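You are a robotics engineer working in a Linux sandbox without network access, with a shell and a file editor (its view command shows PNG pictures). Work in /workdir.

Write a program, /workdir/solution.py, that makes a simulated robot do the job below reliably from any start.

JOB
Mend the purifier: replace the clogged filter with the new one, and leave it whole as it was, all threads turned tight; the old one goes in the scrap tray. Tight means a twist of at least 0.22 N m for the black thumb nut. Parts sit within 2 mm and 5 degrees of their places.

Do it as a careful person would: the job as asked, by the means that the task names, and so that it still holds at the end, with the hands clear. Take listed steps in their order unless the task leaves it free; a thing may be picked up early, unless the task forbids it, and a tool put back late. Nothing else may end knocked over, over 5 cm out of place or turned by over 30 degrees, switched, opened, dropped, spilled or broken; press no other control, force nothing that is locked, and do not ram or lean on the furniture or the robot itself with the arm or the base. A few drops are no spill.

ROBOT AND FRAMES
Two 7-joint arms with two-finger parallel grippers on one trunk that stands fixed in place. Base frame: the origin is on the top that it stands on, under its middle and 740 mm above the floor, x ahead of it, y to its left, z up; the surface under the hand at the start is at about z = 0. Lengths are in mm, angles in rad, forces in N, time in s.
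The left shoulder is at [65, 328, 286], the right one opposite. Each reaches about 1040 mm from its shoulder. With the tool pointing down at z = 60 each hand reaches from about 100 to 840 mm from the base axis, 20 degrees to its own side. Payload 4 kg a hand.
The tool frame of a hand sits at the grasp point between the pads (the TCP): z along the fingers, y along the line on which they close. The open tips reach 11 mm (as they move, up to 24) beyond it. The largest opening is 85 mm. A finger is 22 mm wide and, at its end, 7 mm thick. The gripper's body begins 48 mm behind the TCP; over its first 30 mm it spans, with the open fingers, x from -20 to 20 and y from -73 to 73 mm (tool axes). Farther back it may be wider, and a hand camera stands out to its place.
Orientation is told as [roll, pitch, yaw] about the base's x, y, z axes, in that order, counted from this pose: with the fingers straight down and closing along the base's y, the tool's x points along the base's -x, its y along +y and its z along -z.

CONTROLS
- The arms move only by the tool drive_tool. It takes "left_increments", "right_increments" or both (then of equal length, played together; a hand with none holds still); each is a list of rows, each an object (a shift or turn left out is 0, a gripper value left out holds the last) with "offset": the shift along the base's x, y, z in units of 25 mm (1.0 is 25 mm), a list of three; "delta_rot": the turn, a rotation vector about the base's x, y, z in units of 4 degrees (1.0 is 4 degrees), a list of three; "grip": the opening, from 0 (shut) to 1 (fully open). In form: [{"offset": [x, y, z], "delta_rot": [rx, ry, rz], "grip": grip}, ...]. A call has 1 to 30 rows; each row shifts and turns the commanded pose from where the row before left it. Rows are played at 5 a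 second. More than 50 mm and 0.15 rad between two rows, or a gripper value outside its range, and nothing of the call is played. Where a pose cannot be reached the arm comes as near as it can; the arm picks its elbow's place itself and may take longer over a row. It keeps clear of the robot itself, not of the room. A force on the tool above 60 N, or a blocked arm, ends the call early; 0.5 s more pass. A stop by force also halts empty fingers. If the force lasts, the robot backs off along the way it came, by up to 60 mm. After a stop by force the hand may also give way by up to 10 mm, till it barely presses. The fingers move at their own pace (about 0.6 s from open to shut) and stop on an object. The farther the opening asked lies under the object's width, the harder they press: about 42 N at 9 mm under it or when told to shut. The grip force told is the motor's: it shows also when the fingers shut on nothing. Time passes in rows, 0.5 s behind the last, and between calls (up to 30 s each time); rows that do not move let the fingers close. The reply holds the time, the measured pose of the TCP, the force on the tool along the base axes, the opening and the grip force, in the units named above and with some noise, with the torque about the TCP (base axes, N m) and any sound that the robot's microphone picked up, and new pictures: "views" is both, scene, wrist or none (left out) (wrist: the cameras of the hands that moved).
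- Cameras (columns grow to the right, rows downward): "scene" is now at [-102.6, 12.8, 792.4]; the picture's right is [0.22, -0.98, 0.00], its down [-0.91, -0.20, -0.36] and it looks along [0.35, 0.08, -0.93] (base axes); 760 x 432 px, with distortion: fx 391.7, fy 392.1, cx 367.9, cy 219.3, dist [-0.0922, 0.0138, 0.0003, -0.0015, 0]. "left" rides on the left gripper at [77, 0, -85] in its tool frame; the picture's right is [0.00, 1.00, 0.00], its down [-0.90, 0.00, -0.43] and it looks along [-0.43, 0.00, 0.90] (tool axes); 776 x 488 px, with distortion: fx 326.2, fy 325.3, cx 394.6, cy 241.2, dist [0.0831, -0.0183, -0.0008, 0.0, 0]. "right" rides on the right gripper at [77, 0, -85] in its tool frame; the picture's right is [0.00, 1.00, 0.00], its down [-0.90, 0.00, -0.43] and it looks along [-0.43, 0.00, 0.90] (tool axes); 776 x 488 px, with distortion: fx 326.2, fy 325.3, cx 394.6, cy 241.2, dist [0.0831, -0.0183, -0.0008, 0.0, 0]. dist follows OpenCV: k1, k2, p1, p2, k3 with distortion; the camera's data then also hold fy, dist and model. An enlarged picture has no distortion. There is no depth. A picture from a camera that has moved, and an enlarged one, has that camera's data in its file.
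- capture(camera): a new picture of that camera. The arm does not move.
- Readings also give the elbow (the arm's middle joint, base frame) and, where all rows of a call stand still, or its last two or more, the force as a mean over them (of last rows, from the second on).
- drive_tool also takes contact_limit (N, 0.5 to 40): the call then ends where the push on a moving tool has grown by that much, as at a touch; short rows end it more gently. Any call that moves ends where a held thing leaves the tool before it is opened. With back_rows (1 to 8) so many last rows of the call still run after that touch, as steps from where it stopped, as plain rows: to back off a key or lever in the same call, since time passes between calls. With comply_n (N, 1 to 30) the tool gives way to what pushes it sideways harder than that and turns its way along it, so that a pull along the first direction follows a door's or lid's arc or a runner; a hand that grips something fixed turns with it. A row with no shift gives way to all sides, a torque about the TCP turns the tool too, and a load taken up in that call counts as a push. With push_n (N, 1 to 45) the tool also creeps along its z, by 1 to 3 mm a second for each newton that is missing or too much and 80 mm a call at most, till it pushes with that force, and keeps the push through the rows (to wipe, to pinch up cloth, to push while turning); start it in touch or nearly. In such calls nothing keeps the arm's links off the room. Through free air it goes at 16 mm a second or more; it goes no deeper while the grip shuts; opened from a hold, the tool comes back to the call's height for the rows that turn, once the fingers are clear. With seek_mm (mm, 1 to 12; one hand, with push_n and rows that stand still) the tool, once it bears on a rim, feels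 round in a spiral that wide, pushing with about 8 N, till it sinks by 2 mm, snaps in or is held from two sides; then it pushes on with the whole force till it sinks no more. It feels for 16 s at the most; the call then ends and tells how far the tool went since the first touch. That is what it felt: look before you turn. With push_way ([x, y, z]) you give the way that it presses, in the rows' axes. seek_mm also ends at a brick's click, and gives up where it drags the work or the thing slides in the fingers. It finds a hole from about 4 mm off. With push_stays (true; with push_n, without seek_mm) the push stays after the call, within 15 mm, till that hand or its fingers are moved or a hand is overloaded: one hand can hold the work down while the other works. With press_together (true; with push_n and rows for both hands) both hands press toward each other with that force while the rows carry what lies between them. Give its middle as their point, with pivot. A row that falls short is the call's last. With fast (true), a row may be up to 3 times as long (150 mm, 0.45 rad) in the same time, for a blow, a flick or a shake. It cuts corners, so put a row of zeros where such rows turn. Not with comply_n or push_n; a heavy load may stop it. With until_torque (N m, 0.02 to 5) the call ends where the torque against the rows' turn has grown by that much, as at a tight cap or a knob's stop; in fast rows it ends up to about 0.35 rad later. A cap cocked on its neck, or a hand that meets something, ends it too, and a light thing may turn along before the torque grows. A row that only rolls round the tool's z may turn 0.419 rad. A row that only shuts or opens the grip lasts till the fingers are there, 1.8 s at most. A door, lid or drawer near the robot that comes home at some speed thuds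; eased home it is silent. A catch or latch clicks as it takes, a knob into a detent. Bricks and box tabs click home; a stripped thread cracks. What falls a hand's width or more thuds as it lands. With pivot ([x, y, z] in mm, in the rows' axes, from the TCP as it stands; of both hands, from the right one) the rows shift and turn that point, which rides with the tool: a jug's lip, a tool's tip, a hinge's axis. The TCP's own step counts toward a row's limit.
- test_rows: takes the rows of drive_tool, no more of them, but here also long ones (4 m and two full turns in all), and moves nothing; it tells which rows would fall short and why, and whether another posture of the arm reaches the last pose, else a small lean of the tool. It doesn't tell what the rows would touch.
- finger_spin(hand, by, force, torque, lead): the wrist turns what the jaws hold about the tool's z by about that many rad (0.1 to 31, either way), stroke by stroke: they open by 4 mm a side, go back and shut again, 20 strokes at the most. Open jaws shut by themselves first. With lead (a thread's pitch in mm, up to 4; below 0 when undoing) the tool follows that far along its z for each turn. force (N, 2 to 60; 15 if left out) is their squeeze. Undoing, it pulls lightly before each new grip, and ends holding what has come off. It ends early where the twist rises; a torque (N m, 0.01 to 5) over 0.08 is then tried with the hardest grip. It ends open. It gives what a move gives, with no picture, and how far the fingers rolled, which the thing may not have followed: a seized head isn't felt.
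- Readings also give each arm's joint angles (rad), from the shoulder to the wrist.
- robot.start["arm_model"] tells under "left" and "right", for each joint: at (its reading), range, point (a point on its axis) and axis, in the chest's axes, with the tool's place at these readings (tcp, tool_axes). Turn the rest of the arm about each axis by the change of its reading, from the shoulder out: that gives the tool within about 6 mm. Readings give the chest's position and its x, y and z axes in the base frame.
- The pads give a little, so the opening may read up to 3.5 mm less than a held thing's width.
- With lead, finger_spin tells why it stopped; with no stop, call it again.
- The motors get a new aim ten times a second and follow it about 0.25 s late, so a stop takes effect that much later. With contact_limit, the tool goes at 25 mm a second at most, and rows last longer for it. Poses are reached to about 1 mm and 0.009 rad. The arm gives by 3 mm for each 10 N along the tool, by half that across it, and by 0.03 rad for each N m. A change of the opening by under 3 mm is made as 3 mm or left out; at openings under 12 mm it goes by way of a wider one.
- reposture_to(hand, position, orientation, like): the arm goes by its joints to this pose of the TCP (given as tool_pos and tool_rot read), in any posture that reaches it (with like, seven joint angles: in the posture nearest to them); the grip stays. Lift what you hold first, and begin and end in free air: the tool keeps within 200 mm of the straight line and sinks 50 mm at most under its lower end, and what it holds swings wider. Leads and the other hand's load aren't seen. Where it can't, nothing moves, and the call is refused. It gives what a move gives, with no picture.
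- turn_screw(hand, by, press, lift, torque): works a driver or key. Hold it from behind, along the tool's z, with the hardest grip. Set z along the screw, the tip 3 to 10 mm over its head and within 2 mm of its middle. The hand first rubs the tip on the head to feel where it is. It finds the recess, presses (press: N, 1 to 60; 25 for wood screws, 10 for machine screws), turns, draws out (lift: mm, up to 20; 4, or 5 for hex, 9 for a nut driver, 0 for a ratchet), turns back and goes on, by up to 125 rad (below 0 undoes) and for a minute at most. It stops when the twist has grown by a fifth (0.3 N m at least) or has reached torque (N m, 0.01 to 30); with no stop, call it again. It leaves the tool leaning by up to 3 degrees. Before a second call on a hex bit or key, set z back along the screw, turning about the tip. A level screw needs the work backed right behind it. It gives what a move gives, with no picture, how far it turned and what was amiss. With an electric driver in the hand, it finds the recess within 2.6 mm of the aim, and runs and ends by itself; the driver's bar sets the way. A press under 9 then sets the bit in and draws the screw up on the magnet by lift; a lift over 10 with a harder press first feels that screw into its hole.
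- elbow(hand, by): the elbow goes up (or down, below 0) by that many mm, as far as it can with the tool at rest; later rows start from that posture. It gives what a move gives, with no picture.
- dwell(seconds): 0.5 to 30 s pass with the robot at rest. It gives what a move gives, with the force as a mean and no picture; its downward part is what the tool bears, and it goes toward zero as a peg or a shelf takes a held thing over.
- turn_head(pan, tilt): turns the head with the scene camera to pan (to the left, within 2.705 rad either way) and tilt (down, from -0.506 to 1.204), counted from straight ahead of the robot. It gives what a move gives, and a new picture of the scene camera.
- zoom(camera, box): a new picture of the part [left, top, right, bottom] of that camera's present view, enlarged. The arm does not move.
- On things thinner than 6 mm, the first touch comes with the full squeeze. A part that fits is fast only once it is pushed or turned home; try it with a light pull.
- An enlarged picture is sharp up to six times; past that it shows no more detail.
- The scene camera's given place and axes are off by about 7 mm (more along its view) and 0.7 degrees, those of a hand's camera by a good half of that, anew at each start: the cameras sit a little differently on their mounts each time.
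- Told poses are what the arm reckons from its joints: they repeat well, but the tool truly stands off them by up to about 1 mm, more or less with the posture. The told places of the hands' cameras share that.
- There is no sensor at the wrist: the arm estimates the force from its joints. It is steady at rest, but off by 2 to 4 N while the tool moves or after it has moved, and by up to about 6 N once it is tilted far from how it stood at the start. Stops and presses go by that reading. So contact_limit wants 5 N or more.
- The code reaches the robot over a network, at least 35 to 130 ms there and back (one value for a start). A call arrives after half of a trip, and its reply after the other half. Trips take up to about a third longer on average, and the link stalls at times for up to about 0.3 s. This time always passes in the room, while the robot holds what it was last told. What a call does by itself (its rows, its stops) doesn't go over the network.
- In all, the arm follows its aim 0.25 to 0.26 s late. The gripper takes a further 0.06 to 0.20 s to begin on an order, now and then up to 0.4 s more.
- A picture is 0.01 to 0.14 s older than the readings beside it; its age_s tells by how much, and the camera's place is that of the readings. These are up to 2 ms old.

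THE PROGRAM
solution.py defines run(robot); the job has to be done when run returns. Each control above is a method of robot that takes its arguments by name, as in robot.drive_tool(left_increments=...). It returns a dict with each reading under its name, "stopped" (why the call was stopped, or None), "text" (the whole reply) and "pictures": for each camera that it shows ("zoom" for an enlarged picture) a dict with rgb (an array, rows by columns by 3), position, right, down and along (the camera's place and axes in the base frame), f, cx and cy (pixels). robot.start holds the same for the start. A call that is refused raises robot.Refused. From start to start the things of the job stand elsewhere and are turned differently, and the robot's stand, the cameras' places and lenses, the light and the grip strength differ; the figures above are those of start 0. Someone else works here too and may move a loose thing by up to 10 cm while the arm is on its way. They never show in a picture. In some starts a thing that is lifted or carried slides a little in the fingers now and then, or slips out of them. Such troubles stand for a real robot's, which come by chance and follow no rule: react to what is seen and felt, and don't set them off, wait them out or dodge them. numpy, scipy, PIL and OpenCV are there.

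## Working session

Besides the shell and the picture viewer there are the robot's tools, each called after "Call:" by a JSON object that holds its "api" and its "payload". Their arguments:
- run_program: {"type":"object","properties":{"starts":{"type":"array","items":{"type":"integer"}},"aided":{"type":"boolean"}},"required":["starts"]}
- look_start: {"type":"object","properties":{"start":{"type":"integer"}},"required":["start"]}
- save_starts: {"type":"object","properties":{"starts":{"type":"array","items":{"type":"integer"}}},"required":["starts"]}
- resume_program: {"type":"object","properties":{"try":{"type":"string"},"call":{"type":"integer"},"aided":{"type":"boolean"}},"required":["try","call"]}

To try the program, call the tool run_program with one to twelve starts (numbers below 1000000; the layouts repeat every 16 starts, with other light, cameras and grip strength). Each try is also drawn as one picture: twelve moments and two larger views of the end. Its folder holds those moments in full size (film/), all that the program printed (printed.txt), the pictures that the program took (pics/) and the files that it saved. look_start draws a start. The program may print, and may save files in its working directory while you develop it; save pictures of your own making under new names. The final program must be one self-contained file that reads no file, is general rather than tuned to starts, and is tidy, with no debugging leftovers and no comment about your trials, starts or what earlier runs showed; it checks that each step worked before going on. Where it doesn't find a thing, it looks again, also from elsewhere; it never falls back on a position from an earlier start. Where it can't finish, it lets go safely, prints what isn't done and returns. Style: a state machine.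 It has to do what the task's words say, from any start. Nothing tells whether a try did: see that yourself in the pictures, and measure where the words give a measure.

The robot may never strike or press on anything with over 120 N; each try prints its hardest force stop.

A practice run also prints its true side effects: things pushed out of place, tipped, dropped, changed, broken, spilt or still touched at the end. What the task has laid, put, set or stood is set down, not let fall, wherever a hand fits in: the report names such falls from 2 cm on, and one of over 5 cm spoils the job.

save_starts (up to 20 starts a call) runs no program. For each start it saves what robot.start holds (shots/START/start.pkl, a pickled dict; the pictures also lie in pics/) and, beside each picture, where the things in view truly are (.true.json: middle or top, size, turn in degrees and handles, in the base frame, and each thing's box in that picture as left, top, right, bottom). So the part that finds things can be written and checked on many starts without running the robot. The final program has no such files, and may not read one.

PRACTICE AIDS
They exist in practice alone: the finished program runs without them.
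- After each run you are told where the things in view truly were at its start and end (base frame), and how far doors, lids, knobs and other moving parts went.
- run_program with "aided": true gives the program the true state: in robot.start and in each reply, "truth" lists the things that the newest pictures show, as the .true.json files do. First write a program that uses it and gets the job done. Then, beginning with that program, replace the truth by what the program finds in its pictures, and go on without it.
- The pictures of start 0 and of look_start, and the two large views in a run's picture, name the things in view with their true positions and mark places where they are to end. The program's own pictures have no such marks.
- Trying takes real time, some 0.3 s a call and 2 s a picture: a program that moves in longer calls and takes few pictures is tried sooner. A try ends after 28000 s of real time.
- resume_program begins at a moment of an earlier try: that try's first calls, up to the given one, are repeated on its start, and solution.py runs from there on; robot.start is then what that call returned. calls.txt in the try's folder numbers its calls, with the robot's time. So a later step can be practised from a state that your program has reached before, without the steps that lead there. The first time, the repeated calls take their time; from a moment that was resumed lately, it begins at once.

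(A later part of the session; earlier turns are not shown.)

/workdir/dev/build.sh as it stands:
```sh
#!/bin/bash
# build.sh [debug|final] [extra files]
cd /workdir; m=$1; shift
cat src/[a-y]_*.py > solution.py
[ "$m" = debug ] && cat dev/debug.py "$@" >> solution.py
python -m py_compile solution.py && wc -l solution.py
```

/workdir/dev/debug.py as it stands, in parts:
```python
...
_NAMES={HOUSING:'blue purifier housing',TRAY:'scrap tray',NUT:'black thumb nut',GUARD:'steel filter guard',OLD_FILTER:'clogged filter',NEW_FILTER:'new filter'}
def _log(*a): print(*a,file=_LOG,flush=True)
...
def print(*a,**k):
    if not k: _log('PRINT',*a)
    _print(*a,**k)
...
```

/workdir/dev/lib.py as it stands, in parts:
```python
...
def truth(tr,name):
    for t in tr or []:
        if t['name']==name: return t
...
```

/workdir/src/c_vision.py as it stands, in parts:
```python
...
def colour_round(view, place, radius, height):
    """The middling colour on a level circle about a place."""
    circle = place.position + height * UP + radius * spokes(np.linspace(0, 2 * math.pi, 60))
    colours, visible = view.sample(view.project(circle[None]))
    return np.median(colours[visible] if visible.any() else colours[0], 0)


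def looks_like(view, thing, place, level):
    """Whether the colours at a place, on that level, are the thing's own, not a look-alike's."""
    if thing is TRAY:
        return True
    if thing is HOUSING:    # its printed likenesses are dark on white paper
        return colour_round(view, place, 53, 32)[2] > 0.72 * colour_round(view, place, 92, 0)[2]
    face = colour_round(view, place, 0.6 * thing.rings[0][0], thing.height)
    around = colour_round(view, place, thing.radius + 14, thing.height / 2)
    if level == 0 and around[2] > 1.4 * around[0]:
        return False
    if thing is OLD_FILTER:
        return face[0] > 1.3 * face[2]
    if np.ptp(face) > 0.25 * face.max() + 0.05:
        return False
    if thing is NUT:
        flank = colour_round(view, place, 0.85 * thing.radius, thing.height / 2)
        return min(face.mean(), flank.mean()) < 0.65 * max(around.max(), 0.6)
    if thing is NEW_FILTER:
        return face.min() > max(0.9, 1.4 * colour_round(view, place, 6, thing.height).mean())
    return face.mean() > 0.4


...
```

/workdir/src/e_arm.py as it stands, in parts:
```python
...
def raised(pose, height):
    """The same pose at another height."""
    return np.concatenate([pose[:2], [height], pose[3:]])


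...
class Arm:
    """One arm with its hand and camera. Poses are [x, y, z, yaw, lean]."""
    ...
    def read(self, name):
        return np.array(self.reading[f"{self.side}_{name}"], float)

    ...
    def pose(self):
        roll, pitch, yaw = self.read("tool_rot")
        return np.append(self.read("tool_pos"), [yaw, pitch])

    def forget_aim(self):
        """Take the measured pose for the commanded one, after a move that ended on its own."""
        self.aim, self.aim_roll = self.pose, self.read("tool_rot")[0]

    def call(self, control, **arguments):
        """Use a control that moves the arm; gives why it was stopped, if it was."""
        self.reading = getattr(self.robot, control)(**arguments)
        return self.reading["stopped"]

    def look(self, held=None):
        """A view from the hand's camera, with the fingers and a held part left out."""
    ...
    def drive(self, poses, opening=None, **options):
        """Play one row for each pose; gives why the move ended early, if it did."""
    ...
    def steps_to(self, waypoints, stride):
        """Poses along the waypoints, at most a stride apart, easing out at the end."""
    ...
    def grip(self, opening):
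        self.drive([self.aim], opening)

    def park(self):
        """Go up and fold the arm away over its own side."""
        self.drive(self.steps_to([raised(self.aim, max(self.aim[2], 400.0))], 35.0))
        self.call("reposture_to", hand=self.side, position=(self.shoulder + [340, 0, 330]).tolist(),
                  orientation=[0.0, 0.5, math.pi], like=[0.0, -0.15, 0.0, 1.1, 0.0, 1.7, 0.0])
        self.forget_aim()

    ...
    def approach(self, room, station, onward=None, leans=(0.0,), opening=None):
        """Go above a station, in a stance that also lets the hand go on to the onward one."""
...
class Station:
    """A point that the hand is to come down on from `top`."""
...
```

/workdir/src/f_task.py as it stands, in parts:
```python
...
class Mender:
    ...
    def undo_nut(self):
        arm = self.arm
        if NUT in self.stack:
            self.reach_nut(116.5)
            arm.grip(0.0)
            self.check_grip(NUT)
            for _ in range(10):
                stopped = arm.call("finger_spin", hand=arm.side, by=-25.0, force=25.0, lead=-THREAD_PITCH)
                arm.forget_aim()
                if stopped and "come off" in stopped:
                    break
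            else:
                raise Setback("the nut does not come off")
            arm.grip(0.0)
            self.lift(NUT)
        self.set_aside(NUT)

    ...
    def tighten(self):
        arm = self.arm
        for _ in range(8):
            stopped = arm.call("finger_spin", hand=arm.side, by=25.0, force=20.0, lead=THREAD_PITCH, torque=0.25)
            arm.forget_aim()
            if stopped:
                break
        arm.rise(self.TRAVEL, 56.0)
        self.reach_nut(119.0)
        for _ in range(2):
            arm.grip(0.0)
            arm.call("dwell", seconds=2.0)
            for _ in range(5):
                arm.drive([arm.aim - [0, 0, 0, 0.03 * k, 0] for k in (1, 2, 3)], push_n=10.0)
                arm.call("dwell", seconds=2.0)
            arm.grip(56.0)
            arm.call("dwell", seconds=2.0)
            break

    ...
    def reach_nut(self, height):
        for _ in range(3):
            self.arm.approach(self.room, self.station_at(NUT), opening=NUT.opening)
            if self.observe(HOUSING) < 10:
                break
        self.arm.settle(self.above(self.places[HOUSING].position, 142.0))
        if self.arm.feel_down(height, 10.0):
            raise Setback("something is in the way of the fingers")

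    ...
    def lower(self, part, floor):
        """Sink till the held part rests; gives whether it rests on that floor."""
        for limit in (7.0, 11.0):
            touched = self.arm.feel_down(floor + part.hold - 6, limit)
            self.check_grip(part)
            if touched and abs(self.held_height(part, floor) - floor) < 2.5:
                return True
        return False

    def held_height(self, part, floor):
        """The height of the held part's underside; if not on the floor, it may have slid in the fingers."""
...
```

View /tmp/m.png

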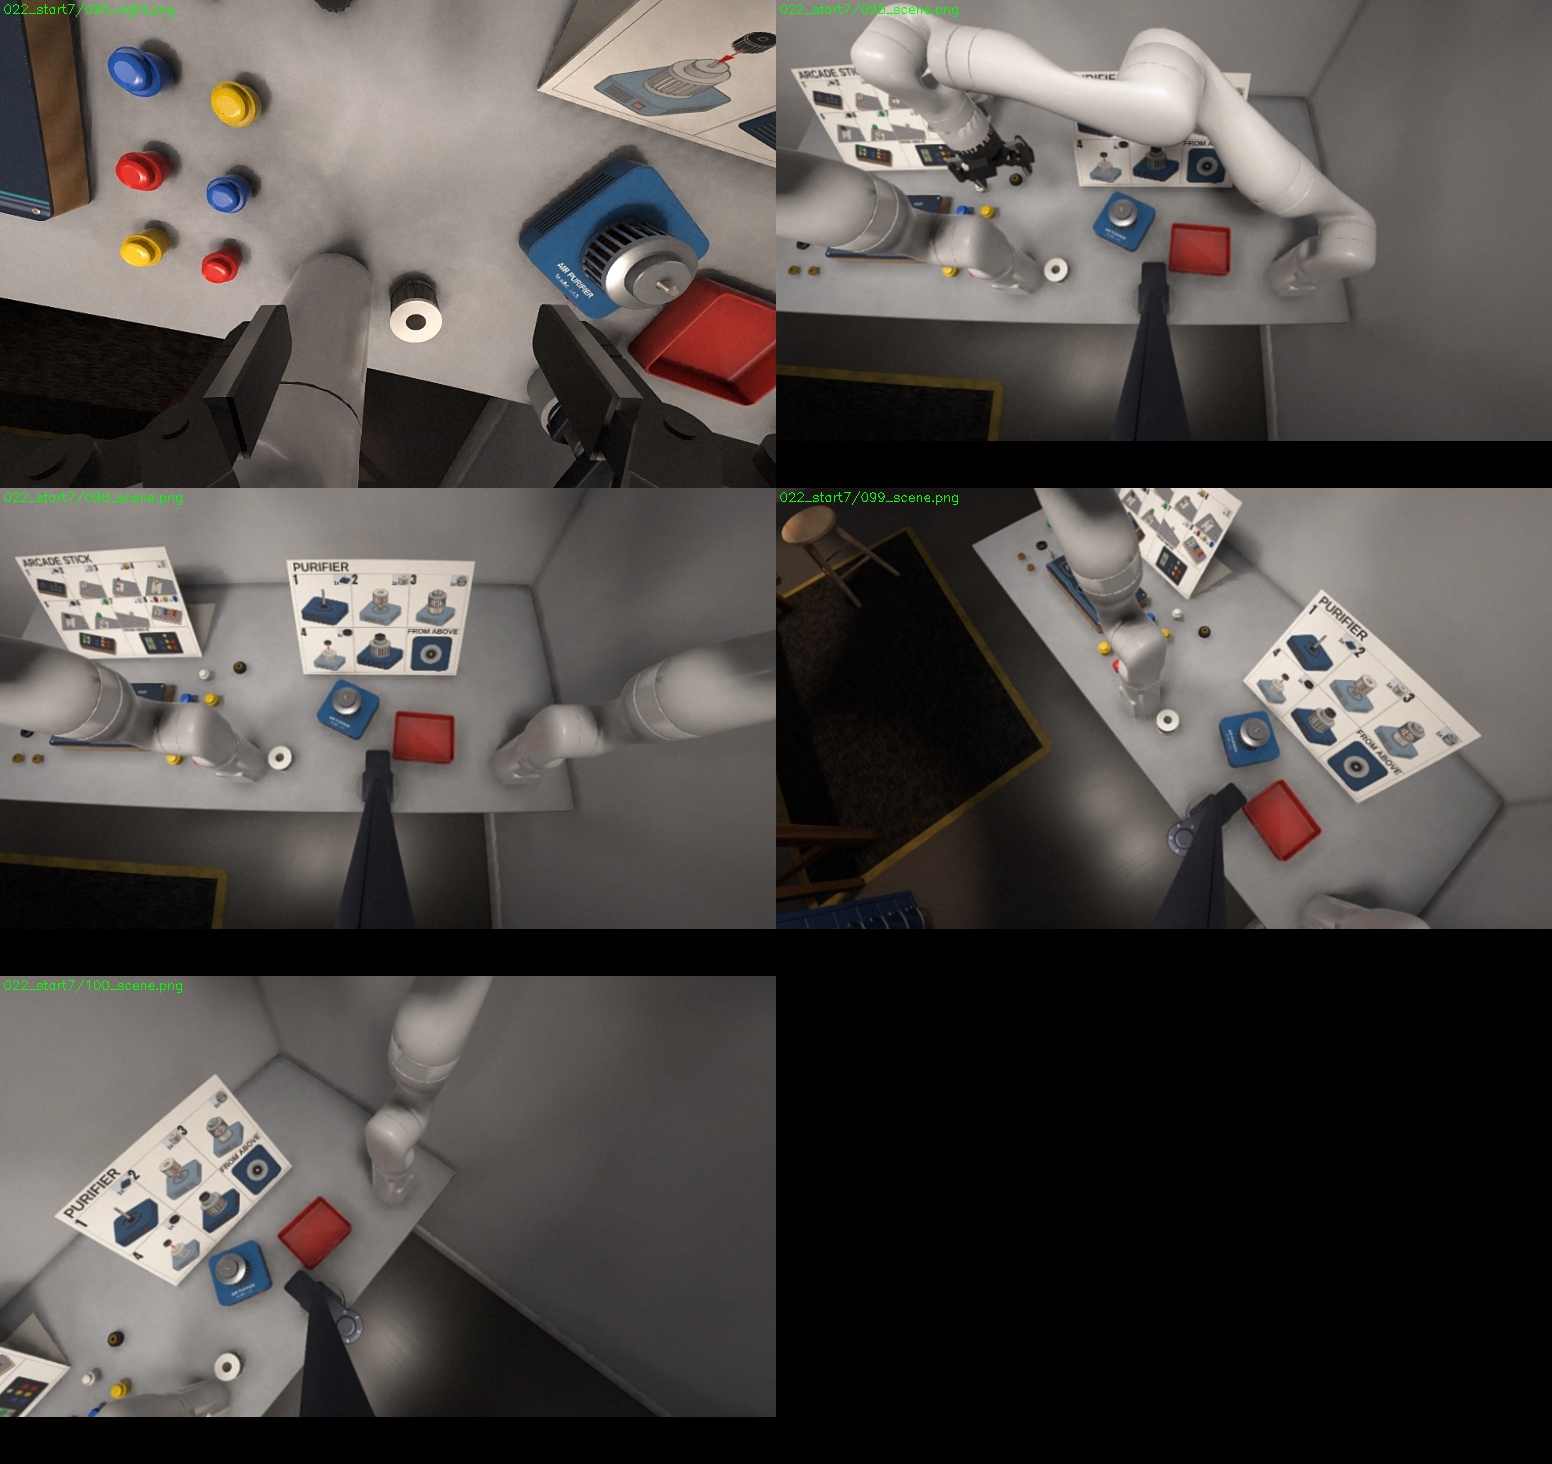

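```bash
cd /workdir && cp -r src src_v1 && python - <<'EOF'
import re
p='src/c_vision.py'; s=open(p).read()
s=s.replace("""        return colour_round(view, place, 53, 32)[2] > 0.72 * colour_round(view, place, 92, 0)[2]""","""        return view.origin[2] < 600 or colour_round(view, place, 53, 32)[2] > 0.72 * colour_round(view, place, 92, 0)[2]""")
s=s.replace("""        return face.min() > max(0.9, 1.4""","""        return view.origin[2] < 600 or face.min() > max(0.9, 1.4""")
open(p,'w').write(s)
p='src/f_task.py'; s=open(p).read()
s=s.replace("""            if touched and abs(self.held_height(part, floor) - floor) < 2.5:
                return True""","""            self.held_height(part, floor)
            if touched and -3 < self.arm.pose[2] - part.hold - floor < (2.5 if floor == 97 else 10):
                return True""")
s=s.replace("""            arm.grip(56.0)
            arm.call("dwell", seconds=2.0)
""","""            arm.forget_aim()
            arm.grip(56.0)
            arm.call("dwell", seconds=2.0)
""")
s=s.replace("for _ in range(5):\n                arm.drive([arm.aim - [0, 0, 0, 0.03","for _ in range(3):\n                arm.drive([arm.aim - [0, 0, 0, 0.03")
open(p,'w').write(s)
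EOF
cat > dev/x_slip.py <<'EOF'

class _Slipped(BaseException): pass
_call=Arm.call
def _call2(self,control,**k):
    st=_call(self,control,**k); m=_M[0]
    if m.held and ((st and 'left the tool' in st) or self.gap<2*m.held.radius-6):
        raise _Slipped()
    return st
Arm.call=_call2
_run=run
def run(robot):
    try: _run(robot)
    except _Slipped:
        m=_M[0]; arm=m.arm; part=m.held; m.held=None; arm.forget_aim(); at=arm.pose.round(1).tolist()
        arm.call('dwell',seconds=3.0); arm.drive(arm.steps_to([raised(arm.aim,230.0)],25.0),85.0); arm.look(); t1=m.robot.truth.get(_NAMES[part])
        arm.park(); m.robot.turn_head(pan=0.0,tilt=1.204); t=m.robot.truth.get(_NAMES[part]) or t1
        print('SLIP',part.name,'at',at,'->',t and (t['centre'],t['tilt'],t['yaw']))
        if t:
            for roll,h in ((-1.7,200.0),(0.0,165.0),(1.7,140.0)):
                try:
                    arm.approach(m.room,Station(np.array([*t['centre'][:2],h]),h,(),roll,3.0),leans=(0.0,0.3,-0.3),opening=85.0)
                    v=arm.look(); _DATA.append(dict(n=m.robot.n,thing=part.name,fallen=True,centre=np.array(t['centre']),truth=m.robot.truth.get(_NAMES[part]),mount=arm.mount.copy(),hidden=np.packbits(v.hidden),cam=v.told_origin))
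                except Setback as e: _log(e)
        _pk.dump(_DATA,open('finds.pkl','wb'))
EOF
dev/build.sh debug dev/x_slip.py; grep -n "finger_spin\|push_n\|dwell" runs/021_start0/log.txt | cut -c1-330 | tail -22; tail -3 runs/021_start0/log.txt | cut -c1-250
```

```text
1052 solution.py
45:32 t121 finger_spin r by=-25.0 force=25.0 lead=-1.25 [230.2, 60.8, 119.0] [-0.002, -0.001, 1.876] F [0.3, -0.7, -0.2] Mz -0.04 gap 52.8 0.2 q [0.4, 1.0, -1.3, 1.8, 1.0, 1.2, 2.9] -13.788 
46:33 t191 finger_spin r by=-25.0 force=25.0 lead=-1.25 [230.4, 61.8, 121.8] [0.011, -0.002, 1.694] F [-0.3, -1.4, -0.2] Mz -0.01 gap 52.1 0.1 q [0.4, 0.9, -1.3, 1.8, 0.9, 1.2, 2.8] -12.392 
47:34 t260 finger_spin r by=-25.0 force=25.0 lead=-1.25 [230.3, 60.4, 130.1] [0.014, -0.002, 1.689] F [1.3, -0.8, -1.8] Mz -0.16 gap 34.6 41.7 q [0.4, 0.9, -1.2, 1.8, 0.9, 1.2, 2.8] -12.566 STOP it has come off its thread and is still held
193:151 t464 finger_spin r by=25.0 force=20.0 lead=1.25 torque=0.25 [230.7, 61.1, 121.9] [0.01, 0.003, 0.763] F [0.9, -1.1, 0.9] Mz 0.11 gap 52.8 0.0 q [1.6, 0.6, 0.7, 1.9, -0.5, 0.9, -3.0] 17.453 
194:152 t524 finger_spin r by=25.0 force=20.0 lead=1.25 torque=0.25 [230.8, 61.4, 120.4] [-0.007, -0.003, 0.754] F [0.4, -1.8, 0.5] Mz -0.03 gap 52.1 0.0 q [1.7, 0.6, 0.7, 1.9, -0.5, 0.9, -3.1] 12.566 
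195:153 t576 finger_spin r by=25.0 force=20.0 lead=1.25 torque=0.25 [230.6, 61.6, 119.6] [0.009, 0.002, -2.936] F [1.0, -0.7, -0.1] Mz -0.16 gap 52.1 0.0 q [1.1, 0.5, -0.0, 1.8, 0.0, 0.8, -1.0] 7.679 STOP the twist at the wrist rose to the torque asked for
205:162 t587 dwell r seconds=2.0 [231.1, 61.3, 119.5] [0.002, 0.002, -3.135] F [1.6, -2.6, 2.3] Mz -0.07 gap 36.0 41.7 q [1.2, 0.5, 0.0, 1.8, -0.0, 0.8, -1.1]  
206:163 t588 drive_tool r 3 rows push_n=10.0 [231.1, 61.2, 119.5] [0.002, 0.004, 3.075] F [0.2, -4.9, 11.7] Mz 0.51 gap 36.0 42.0 q [1.2, 0.5, 0.0, 1.9, -0.0, 0.8, -1.2]  
207:164 t591 dwell r seconds=2.0 [231.1, 61.3, 119.4] [0.002, 0.003, 3.066] F [-0.1, -5.0, 10.6] Mz 0.3 gap 36.0 41.6 q [1.2, 0.5, 0.0, 1.8, -0.0, 0.8, -1.2]  
208:165 t592 drive_tool r 3 rows push_n=10.0 [231.5, 61.2, 118.8] [0.002, -0.002, 2.986] F [0.9, -4.6, 8.7] Mz 0.52 gap 36.0 41.8 q [1.2, 0.5, 0.1, 1.8, -0.0, 0.8, -1.3]  
209:166 t595 dwell r seconds=2.0 [231.5, 61.2, 118.7] [0.002, -0.001, 2.977] F [0.6, -4.5, 7.0] Mz 0.3 gap 36.0 42.2 q [1.2, 0.5, 0.1, 1.8, -0.0, 0.8, -1.3]  
210:167 t596 drive_tool r 3 rows push_n=10.0 [231.9, 60.9, 118.0] [0.002, -0.002, 2.89] F [1.2, -4.7, 8.0] Mz 0.4 gap 35.6 41.5 q [1.2, 0.5, 0.1, 1.9, -0.1, 0.8, -1.3]  
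211:168 t598 dwell r seconds=2.0 [231.9, 60.9, 117.9] [0.004, 0.0, 2.882] F [0.8, -4.4, 6.5] Mz 0.23 gap 35.6 41.2 q [1.2, 0.5, 0.1, 1.9, -0.1, 0.8, -1.4]  
212:169 t600 drive_tool r 3 rows push_n=10.0 [232.0, 60.9, 117.2] [0.0, 0.002, 2.791] F [-0.9, -3.1, 8.9] Mz 0.2 gap 35.3 39.7 q [1.2, 0.5, 0.1, 1.9, -0.1, 0.8, -1.4]  
213:170 t602 dwell r seconds=2.0 [232.0, 60.9, 117.2] [0.0, 0.0, 2.786] F [-0.9, -2.3, 8.3] Mz -0.01 gap 35.3 39.4 q [1.2, 0.5, 0.1, 1.9, -0.1, 0.8, -1.4]  
214:171 t604 drive_tool r 3 rows push_n=10.0 [231.8, 60.9, 116.8] [-0.002, 0.002, 2.716] F [0.4, -4.9, 10.8] Mz 0.47 gap 34.6 38.4 q [1.3, 0.5, 0.1, 1.9, -0.1, 0.8, -1.5]  
215:172 t606 dwell r seconds=2.0 [231.8, 60.9, 116.7] [0.0, 0.002, 2.705] F [0.0, -5.5, 10.0] Mz 0.12 gap 34.6 38.0 q [1.3, 0.5, 0.1, 1.9, -0.1, 0.8, -1.5]  
217:174 t610 dwell r seconds=2.0 [231.6, 60.8, 116.5] [0.0, 0.002, 2.705] F [-0.1, -1.5, 1.2] Mz 0.08 gap 56.1 0.1 q [1.3, 0.5, 0.1, 1.9, -0.1, 0.8, -1.5]  
176 t613 drive_tool r 1 rows [231.4, 60.7, 259.5] [0.002, 0.002, 2.696] F [1.1, -1.7, -1.9] Mz -0.12 gap 60.1 0.1 q [1.3, 0.3, 0.2, 1.6, -0.1, 1.2, -1.5]  
177 capture {'camera': 'right'} purhou:[231.0, 61.0]z0y-73 newfil:[231.0, 62.0]z34y62 filgua:[231.0, 61.0]z34y-65 thunut:[231.0, 61.0]z90y-130 clofil:[226.0, -161.0]z4y-79 scrtra:[226.0, -160.0]z0y-54
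PRINT The purifier is mended.
```

Call:
{"api": "run_program", "payload": {"starts": [1,2,3,4,5,8,9,10,11,13,14,15], "aided": true}}

```text
start 1: the program ran to its end; ended at 602 s after 176 calls; force stops 0; side effects: none; picture: runs/023_start1/film.png
truly, at the start (base frame, mm): blue purifier housing middle [182.0, 70.0, 51.0], turned -107.0 degrees; new filter middle [86.0, 211.0, 20.0], turned -39.0 degrees; steel filter guard middle [182.0, 70.0, 62.0], turned -107.0 degrees; black thumb nut middle [182.0, 70.0, 99.0], turned -107.0 degrees; clogged filter middle [182.0, 70.0, 54.0], turned -107.0 degrees; scrap top [151.0, -155.0, 4.0], turned -107.0 degrees; leaflet middle [453.0, 84.0, 133.0], turned -74.0 degrees; small white push button middle [303.0, 530.0, 18.0], turned -90.0 degrees; yellow push button middle [228.0, 495.0, 18.0], turned -90.0 degrees; leaflet middle [466.0, 770.0, 133.0], turned -90.0 degrees; scrap tray middle [151.0, -155.0, 18.0], turned -107.0 degrees; red push button middle [68.0, 495.0, 18.0], turned -90.0 degrees
truly, at the end (base frame, mm): blue purifier housing middle [183.0, 73.0, 51.0], turned -109.0 degrees; new filter middle [182.0, 73.0, 54.0], turned -113.0 degrees; steel filter guard middle [183.0, 73.0, 62.0], turned -125.0 degrees; black thumb nut middle [183.0, 73.0, 99.0], turned -149.0 degrees; clogged filter middle [153.0, -156.0, 24.0], turned -113.0 degrees; scrap top [151.0, -155.0, 4.0], turned -107.0 degrees; leaflet middle [453.0, 84.0, 133.0], turned -74.0 degrees; scrap tray middle [151.0, -155.0, 18.0], turned -107.0 degrees
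The purifier is mended.

start 2: the program ran to its end; ended at 330 s after 110 calls; force stops 0; side effects: none; picture: runs/023_start2/film.png
truly, at the start (base frame, mm): blue purifier housing middle [184.0, 72.0, 51.0], turned -76.0 degrees; new filter middle [235.0, 265.0, 20.0], turned -33.0 degrees; steel filter guard middle [184.0, 72.0, 62.0], turned -76.0 degrees; black thumb nut middle [184.0, 72.0, 99.0], turned -76.0 degrees; clogged filter middle [184.0, 72.0, 54.0], turned -76.0 degrees; scrap top [152.0, -122.0, 4.0], turned -62.0 degrees; leaflet middle [467.0, 30.0, 133.0], turned -92.0 degrees; scrap tray middle [152.0, -122.0, 18.0], turned -62.0 degrees; small white push button middle [303.0, 530.0, 18.0], turned -90.0 degrees; yellow push button middle [228.0, 495.0, 18.0], turned -90.0 degrees
truly, at the end (base frame, mm): blue purifier housing middle [185.0, 73.0, 51.0], turned -76.0 degrees; new filter middle [235.0, 265.0, 20.0], turned -33.0 degrees; steel filter guard middle [66.0, 168.0, 28.0], turned -162.0 degrees; black thumb nut middle [149.0, 204.0, 9.0], turned 123.0 degrees; clogged filter middle [185.0, 73.0, 54.0], turned -76.0 degrees; scrap top [152.0, -122.0, 4.0], turned -62.0 degrees; scrap tray middle [152.0, -122.0, 18.0], turned -62.0 degrees; leaflet middle [467.0, 30.0, 133.0], turned -92.0 degrees; yellow push button middle [228.0, 495.0, 18.0], turned -90.0 degrees; red push button middle [68.0, 495.0, 18.0], turned -90.0 degrees
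scrap_old_filter: the purifier housing is not in sight
scrap_old_filter: the purifier housing is not in sight
scrap_old_filter: the purifier housing is not in sight
scrap_old_filter: the purifier housing is not in sight
scrap_old_filter: the purifier housing is not in sight
scrap_old_filter: the purifier housing is not in sight
Not done: put the clogged filter in the scrap tray; put the new filter on; put the guard back; put the thumb nut back; turn the thumb nut tight; take the hand clear

start 3: the program ran to its end; ended at 615 s after 180 calls; force stops 0; side effects: none; picture: runs/023_start3/film.png
truly, at the start (base frame, mm): blue purifier housing middle [160.0, 16.0, 51.0], turned -97.0 degrees; new filter middle [59.0, 190.0, 20.0], turned 125.0 degrees; steel filter guard middle [160.0, 16.0, 62.0], turned -97.0 degrees; black thumb nut middle [160.0, 16.0, 99.0], turned -97.0 degrees; scrap top [203.0, -193.0, 4.0], turned -84.0 degrees; leaflet middle [413.0, 155.0, 133.0], turned -103.0 degrees; scrap tray middle [203.0, -193.0, 18.0], turned -84.0 degrees; small white push button middle [303.0, 480.0, 18.0], turned -90.0 degrees; yellow push button middle [228.0, 445.0, 18.0], turned -90.0 degrees
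truly, at the end (base frame, mm): blue purifier housing middle [160.0, 16.0, 51.0], turned -97.0 degrees; steel filter guard middle [160.0, 17.0, 62.0], turned -87.0 degrees; black thumb nut middle [160.0, 16.0, 99.0], turned 56.0 degrees; clogged filter middle [202.0, -193.0, 24.0], turned -104.0 degrees; scrap top [203.0, -193.0, 4.0], turned -84.0 degrees; scrap tray middle [203.0, -193.0, 18.0], turned -84.0 degrees; leaflet middle [416.0, 174.0, 133.0], turned -102.0 degrees
The purifier is mended.

start 4: the program ran to its end; ended at 613 s after 168 calls; force stops 0; side effects: none; picture: runs/023_start4/film.png
truly, at the start (base frame, mm): blue purifier housing middle [226.0, 103.0, 51.0], turned -87.0 degrees; new filter middle [87.0, 199.0, 20.0], turned -90.0 degrees; steel filter guard middle [226.0, 103.0, 62.0], turned -87.0 degrees; black thumb nut middle [226.0, 103.0, 99.0], turned -87.0 degrees; clogged filter middle [226.0, 103.0, 54.0], turned -87.0 degrees; scrap top [181.0, -81.0, 4.0], turned -88.0 degrees; leaflet middle [467.0, 720.0, 133.0], turned -90.0 degrees; leaflet middle [460.0, 107.0, 133.0], turned -87.0 degrees; small white push button middle [303.0, 480.0, 18.0], turned -90.0 degrees; blue push button middle [228.0, 515.0, 18.0], turned -90.0 degrees; yellow push button middle [228.0, 445.0, 18.0], turned -90.0 degrees; scrap tray middle [181.0, -81.0, 18.0], turned -88.0 degrees; wooden controller case middle [178.0, 720.0, 29.0], turned -90.0 degrees
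truly, at the end (base frame, mm): blue purifier housing middle [227.0, 102.0, 51.0], turned -87.0 degrees; new filter middle [226.0, 102.0, 54.0], turned -117.0 degrees; steel filter guard middle [226.0, 102.0, 62.0], turned -83.0 degrees; black thumb nut middle [227.0, 102.0, 99.0], turned 142.0 degrees; clogged filter middle [181.0, -81.0, 24.0], turned -82.0 degrees; scrap top [181.0, -81.0, 4.0], turned -88.0 degrees; leaflet middle [460.0, 107.0, 133.0], turned -87.0 degrees; scrap tray middle [181.0, -81.0, 18.0], turned -88.0 degrees; yellow push button middle [228.0, 445.0, 18.0], turned -90.0 degrees; blue push button middle [148.0, 445.0, 18.0], turned -90.0 degrees; red push button middle [68.0, 445.0, 18.0], turned -90.0 degrees
The purifier is mended.

start 5: the program ran to its end; ended at 638 s after 177 calls; force stops 0; side effects: none; picture: runs/023_start5/film.png
truly, at the start (base frame, mm): blue purifier housing middle [252.0, 55.0, 51.0], turned -82.0 degrees; new filter middle [193.0, 205.0, 20.0], turned 17.0 degrees; steel filter guard middle [252.0, 55.0, 62.0], turned -82.0 degrees; black thumb nut middle [252.0, 55.0, 99.0], turned -82.0 degrees; clogged filter middle [252.0, 55.0, 54.0], turned -82.0 degrees; scrap top [68.0, -171.0, 4.0], turned -81.0 degrees; leaflet middle [440.0, 53.0, 133.0], turned -90.0 degrees; small white push button middle [303.0, 480.0, 18.0], turned -90.0 degrees; yellow push button middle [228.0, 445.0, 18.0], turned -90.0 degrees; blue push button middle [228.0, 515.0, 18.0], turned -90.0 degrees
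truly, at the end (base frame, mm): blue purifier housing middle [256.0, 55.0, 51.0], turned -129.0 degrees; new filter middle [256.0, 55.0, 54.0], turned -25.0 degrees; steel filter guard middle [255.0, 55.0, 62.0], turned -106.0 degrees; black thumb nut middle [256.0, 55.0, 99.0], turned 115.0 degrees; clogged filter middle [66.0, -170.0, 24.0], turned -94.0 degrees; scrap top [68.0, -171.0, 4.0], turned -81.0 degrees; leaflet middle [440.0, 53.0, 133.0], turned -90.0 degrees; scrap tray middle [68.0, -171.0, 18.0], turned -81.0 degrees
survey: the purifier housing is not in sight
The purifier is mended.

start 8: the program ran to its end; ended at 322 s after 86 calls; force stops 0; side effects: none; picture: runs/023_start8/film.png
truly, at the start (base frame, mm): blue purifier housing middle [149.0, 144.0, 51.0], turned -88.0 degrees; new filter middle [271.0, 244.0, 20.0], turned 75.0 degrees; steel filter guard middle [149.0, 144.0, 62.0], turned -88.0 degrees; black thumb nut middle [149.0, 144.0, 99.0], turned -88.0 degrees; scrap top [134.0, -131.0, 4.0], turned -86.0 degrees; leaflet middle [396.0, -51.0, 133.0], turned -82.0 degrees; small white push button middle [303.0, 480.0, 18.0], turned -90.0 degrees; leaflet middle [466.0, 720.0, 133.0], turned -90.0 degrees; yellow push button middle [228.0, 445.0, 18.0], turned -90.0 degrees; blue push button middle [228.0, 515.0, 18.0], turned -90.0 degrees; scrap tray middle [134.0, -131.0, 18.0], turned -86.0 degrees; wooden controller case middle [178.0, 720.0, 29.0], turned -90.0 degrees
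truly, at the end (base frame, mm): blue purifier housing middle [150.0, 144.0, 51.0], turned -88.0 degrees; new filter middle [271.0, 244.0, 20.0], turned 75.0 degrees; steel filter guard middle [199.0, 264.0, 28.0], turned 156.0 degrees; black thumb nut middle [186.0, 23.0, 9.0], turned -58.0 degrees; clogged filter middle [134.0, -131.0, 24.0], turned -98.0 degrees; scrap top [134.0, -131.0, 4.0], turned -86.0 degrees; scrap tray middle [134.0, -131.0, 18.0], turned -86.0 degrees; leaflet middle [396.0, -51.0, 133.0], turned -82.0 degrees
fit_new_filter: no way for the right hand to [278.0, 239.0, 32.0]
fit_new_filter: no way for the right hand to [278.0, 239.0, 32.0]
fit_new_filter: no way for the right hand to [278.0, 239.0, 32.0]
fit_new_filter: no way for the right hand to [278.0, 239.0, 32.0]
fit_new_filter: no way for the right hand to [278.0, 239.0, 32.0]
fit_new_filter: no way for the right hand to [278.0, 239.0, 32.0]
Not done: put the new filter on; put the guard back; put the thumb nut back; turn the thumb nut tight; take the hand clear

start 9: the program ran to its end; ended at 603 s after 168 calls; force stops 0; side effects: none; picture: runs/023_start9/film.png
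truly, at the start (base frame, mm): blue purifier housing middle [212.0, 95.0, 51.0], turned -96.0 degrees; new filter middle [83.0, 226.0, 20.0], turned 76.0 degrees; steel filter guard middle [212.0, 95.0, 62.0], turned -96.0 degrees; black thumb nut middle [212.0, 95.0, 99.0], turned -96.0 degrees; clogged filter middle [212.0, 95.0, 54.0], turned -96.0 degrees; scrap top [146.0, -150.0, 4.0], turned -112.0 degrees; leaflet middle [426.0, -55.0, 133.0], turned -99.0 degrees; leaflet middle [466.0, 720.0, 133.0], turned -90.0 degrees; small white push button middle [303.0, 480.0, 18.0], turned -90.0 degrees; blue push button middle [228.0, 515.0, 18.0], turned -90.0 degrees; yellow push button middle [228.0, 445.0, 18.0], turned -90.0 degrees; scrap tray middle [146.0, -150.0, 18.0], turned -112.0 degrees; wooden controller case middle [178.0, 720.0, 29.0], turned -90.0 degrees
truly, at the end (base frame, mm): blue purifier housing middle [212.0, 96.0, 51.0], turned -97.0 degrees; new filter middle [212.0, 95.0, 54.0], turned 80.0 degrees; steel filter guard middle [212.0, 96.0, 62.0], turned -134.0 degrees; black thumb nut middle [212.0, 96.0, 99.0], turned 128.0 degrees; clogged filter middle [150.0, -150.0, 24.0], turned -62.0 degrees; scrap top [146.0, -150.0, 4.0], turned -112.0 degrees; leaflet middle [426.0, -55.0, 133.0], turned -99.0 degrees; scrap tray middle [146.0, -150.0, 18.0], turned -112.0 degrees; yellow push button middle [228.0, 445.0, 18.0], turned -90.0 degrees; blue push button middle [148.0, 445.0, 18.0], turned -90.0 degrees; red push button middle [68.0, 445.0, 18.0], turned -90.0 degrees
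The purifier is mended.

start 10: the program ran to its end; ended at 312 s after 103 calls; force stops 0; side effects: none; picture: runs/023_start10/film.png
truly, at the start (base frame, mm): blue purifier housing middle [178.0, -104.0, 51.0], turned 69.0 degrees; new filter middle [183.0, -265.0, 20.0], turned 94.0 degrees; steel filter guard middle [178.0, -104.0, 62.0], turned 69.0 degrees; black thumb nut middle [178.0, -104.0, 99.0], turned 69.0 degrees; scrap top [11.0, -148.0, 4.0], turned 83.0 degrees; red push button middle [102.0, -565.0, 18.0], turned 90.0 degrees
truly, at the end (base frame, mm): blue purifier housing middle [177.0, -104.0, 51.0], turned 69.0 degrees; new filter middle [183.0, -265.0, 20.0], turned 94.0 degrees; steel filter guard middle [113.0, -204.0, 28.0], turned 43.0 degrees; black thumb nut middle [197.0, 47.0, 9.0], turned 177.0 degrees; clogged filter middle [11.0, -147.0, 24.0], turned 28.0 degrees; scrap top [11.0, -148.0, 4.0], turned 83.0 degrees; scrap tray middle [11.0, -148.0, 18.0], turned 83.0 degrees; leaflet middle [-190.0, -142.0, 133.0], turned 96.0 degrees; yellow push button middle [22.0, -495.0, 18.0], turned 90.0 degrees; small white push button middle [-53.0, -530.0, 18.0], turned 90.0 degrees; blue push button middle [22.0, -565.0, 18.0], turned 90.0 degrees
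fit_new_filter: no way for the left hand to [174.0, -256.0, 32.0]
fit_new_filter: no way for the left hand to [174.0, -256.0, 32.0]
fit_new_filter: no way for the left hand to [174.0, -256.0, 32.0]
fit_new_filter: no way for the left hand to [174.0, -256.0, 32.0]
fit_new_filter: no way for the left hand to [174.0, -256.0, 32.0]
fit_new_filter: no way for the left hand to [174.0, -256.0, 32.0]
Not done: put the new filter on; put the guard back; put the thumb nut back; turn the thumb nut tight; take the hand clear

start 11: the program ran to its end; ended at 308 s after 70 calls; force stops 0; side effects: none; picture: runs/023_start11/film.png
truly, at the start (base frame, mm): blue purifier housing middle [181.0, 37.0, 51.0], turned -88.0 degrees; new filter middle [63.0, 115.0, 20.0], turned -10.0 degrees; steel filter guard middle [181.0, 37.0, 62.0], turned -88.0 degrees; black thumb nut middle [181.0, 37.0, 99.0], turned -88.0 degrees; clogged filter middle [181.0, 37.0, 54.0], turned -88.0 degrees; scrap top [239.0, -166.0, 4.0], turned -74.0 degrees; leaflet middle [469.0, 135.0, 133.0], turned -94.0 degrees; scrap tray middle [239.0, -166.0, 18.0], turned -74.0 degrees; small white push button middle [303.0, 480.0, 18.0], turned -90.0 degrees; yellow push button middle [228.0, 445.0, 18.0], turned -90.0 degrees
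truly, at the end (base frame, mm): blue purifier housing middle [181.0, 37.0, 51.0], turned -88.0 degrees; new filter middle [63.0, 115.0, 20.0], turned -10.0 degrees; steel filter guard middle [181.0, 38.0, 62.0], turned -86.0 degrees; black thumb nut middle [185.0, 180.0, 9.0], turned 160.0 degrees; clogged filter middle [181.0, 37.0, 54.0], turned -88.0 degrees; scrap top [239.0, -166.0, 4.0], turned -74.0 degrees; scrap tray middle [239.0, -166.0, 18.0], turned -74.0 degrees; leaflet middle [469.0, 135.0, 133.0], turned -94.0 degrees; yellow push button middle [228.0, 445.0, 18.0], turned -90.0 degrees
SLIP filter guard at [181.8, 37.2, 153.6, -1.0, 0.0] -> ([181.0, 38.0, 62.0], 0, -86.0)

start 13: the program ran to its end; ended at 326 s after 89 calls; force stops 0; side effects: none; picture: runs/023_start13/film.png
truly, at the start (base frame, mm): blue purifier housing middle [159.0, -130.0, 51.0], turned 100.0 degrees; new filter middle [6.0, -201.0, 20.0], turned -140.0 degrees; steel filter guard middle [159.0, -130.0, 62.0], turned 100.0 degrees; black thumb nut middle [159.0, -130.0, 99.0], turned 100.0 degrees; clogged filter middle [159.0, -130.0, 54.0], turned 100.0 degrees; scrap top [93.0, 137.0, 4.0], turned 87.0 degrees
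truly, at the end (base frame, mm): blue purifier housing middle [158.0, -130.0, 51.0], turned 100.0 degrees; new filter middle [6.0, -201.0, 20.0], turned -140.0 degrees; steel filter guard middle [222.0, 12.0, 28.0], turned 89.0 degrees; black thumb nut middle [197.0, -265.0, 9.0], turned 48.0 degrees; clogged filter middle [93.0, 138.0, 24.0], turned 78.0 degrees; scrap top [93.0, 137.0, 4.0], turned 87.0 degrees; scrap tray middle [93.0, 137.0, 18.0], turned 87.0 degrees; leaflet middle [-182.0, -189.0, 133.0], turned 82.0 degrees
fit_new_filter: no way for the left hand to [169.0, -148.0, 32.0]
fit_new_filter: no way for the left hand to [169.0, -148.0, 32.0]
fit_new_filter: no way for the left hand to [169.0, -148.0, 32.0]
fit_new_filter: no way for the left hand to [169.0, -148.0, 32.0]
fit_new_filter: no way for the left hand to [169.0, -148.0, 32.0]
fit_new_filter: no way for the left hand to [169.0, -148.0, 32.0]
Not done: put the new filter on; put the guard back; put the thumb nut back; turn the thumb nut tight; take the hand clear

start 14: the program ran to its end; ended at 591 s after 172 calls; force stops 0; side effects: none; picture: runs/023_start14/film.png
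truly, at the start (base frame, mm): blue purifier housing middle [77.0, -160.0, 51.0], turned 90.0 degrees; new filter middle [160.0, -322.0, 20.0], turned -120.0 degrees; steel filter guard middle [77.0, -160.0, 62.0], turned 90.0 degrees; black thumb nut middle [77.0, -160.0, 99.0], turned 90.0 degrees; scrap top [166.0, 52.0, 4.0], turned 122.0 degrees
truly, at the end (base frame, mm): blue purifier housing middle [77.0, -161.0, 51.0], turned 87.0 degrees; steel filter guard middle [77.0, -161.0, 62.0], turned 19.0 degrees; black thumb nut middle [77.0, -161.0, 99.0], turned 128.0 degrees; clogged filter middle [165.0, 52.0, 24.0], turned 94.0 degrees; scrap top [166.0, 52.0, 4.0], turned 122.0 degrees; scrap tray middle [166.0, 52.0, 18.0], turned 122.0 degrees; leaflet middle [-210.0, -56.0, 133.0], turned 88.0 degrees; yellow push button middle [22.0, -495.0, 18.0], turned 90.0 degrees
The purifier is mended.

start 15: the program ran to its end; ended at 926 s after 201 calls; force stops 0; side effects: none; picture: runs/023_start15/film.png
truly, at the start (base frame, mm): blue purifier housing middle [72.0, 187.0, 51.0], turned -111.0 degrees; new filter middle [228.0, 146.0, 20.0], turned -20.0 degrees; steel filter guard middle [72.0, 187.0, 62.0], turned -111.0 degrees; black thumb nut middle [72.0, 187.0, 99.0], turned -111.0 degrees; scrap top [137.0, -24.0, 4.0], turned 82.0 degrees; leaflet middle [466.0, 720.0, 133.0], turned -90.0 degrees; leaflet middle [461.0, 107.0, 133.0], turned -110.0 degrees; small white push button middle [303.0, 480.0, 18.0], turned -90.0 degrees; blue push button middle [228.0, 515.0, 18.0], turned -90.0 degrees; wooden controller case middle [178.0, 720.0, 29.0], turned -90.0 degrees; yellow push button middle [228.0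, 445.0, 18.0], turned -90.0 degrees; scrap tray middle [137.0, -24.0, 18.0], turned 82.0 degrees; yellow push button middle [68.0, 515.0, 18.0], turned -90.0 degrees; steel joystick unit middle [248.0, 955.0, 36.0], turned -85.0 degrees
truly, at the end (base frame, mm): blue purifier housing middle [75.0, 189.0, 51.0], turned -112.0 degrees; steel filter guard middle [74.0, 189.0, 62.0], turned -119.0 degrees; black thumb nut middle [75.0, 189.0, 99.0], turned -179.0 degrees; clogged filter middle [137.0, -24.0, 24.0], turned -107.0 degrees; scrap top [137.0, -24.0, 4.0], turned 82.0 degrees; scrap tray middle [137.0, -24.0, 18.0], turned 82.0 degrees; blue push button middle [148.0, 445.0, 18.0], turned -90.0 degrees; yellow push button middle [228.0, 445.0, 18.0], turned -90.0 degrees; yellow push button middle [68.0, 515.0, 18.0], turned -90.0 degrees; red push button middle [148.0, 515.0, 18.0], turned -90.0 degrees; leaflet middle [461.0, 107.0, 133.0], turned -110.0 degrees; blue push button middle [228.0, 515.0, 18.0], turned -90.0 degrees; small white push button middle [303.0, 480.0, 18.0], turned -90.0 degrees
The purifier is mended.
```

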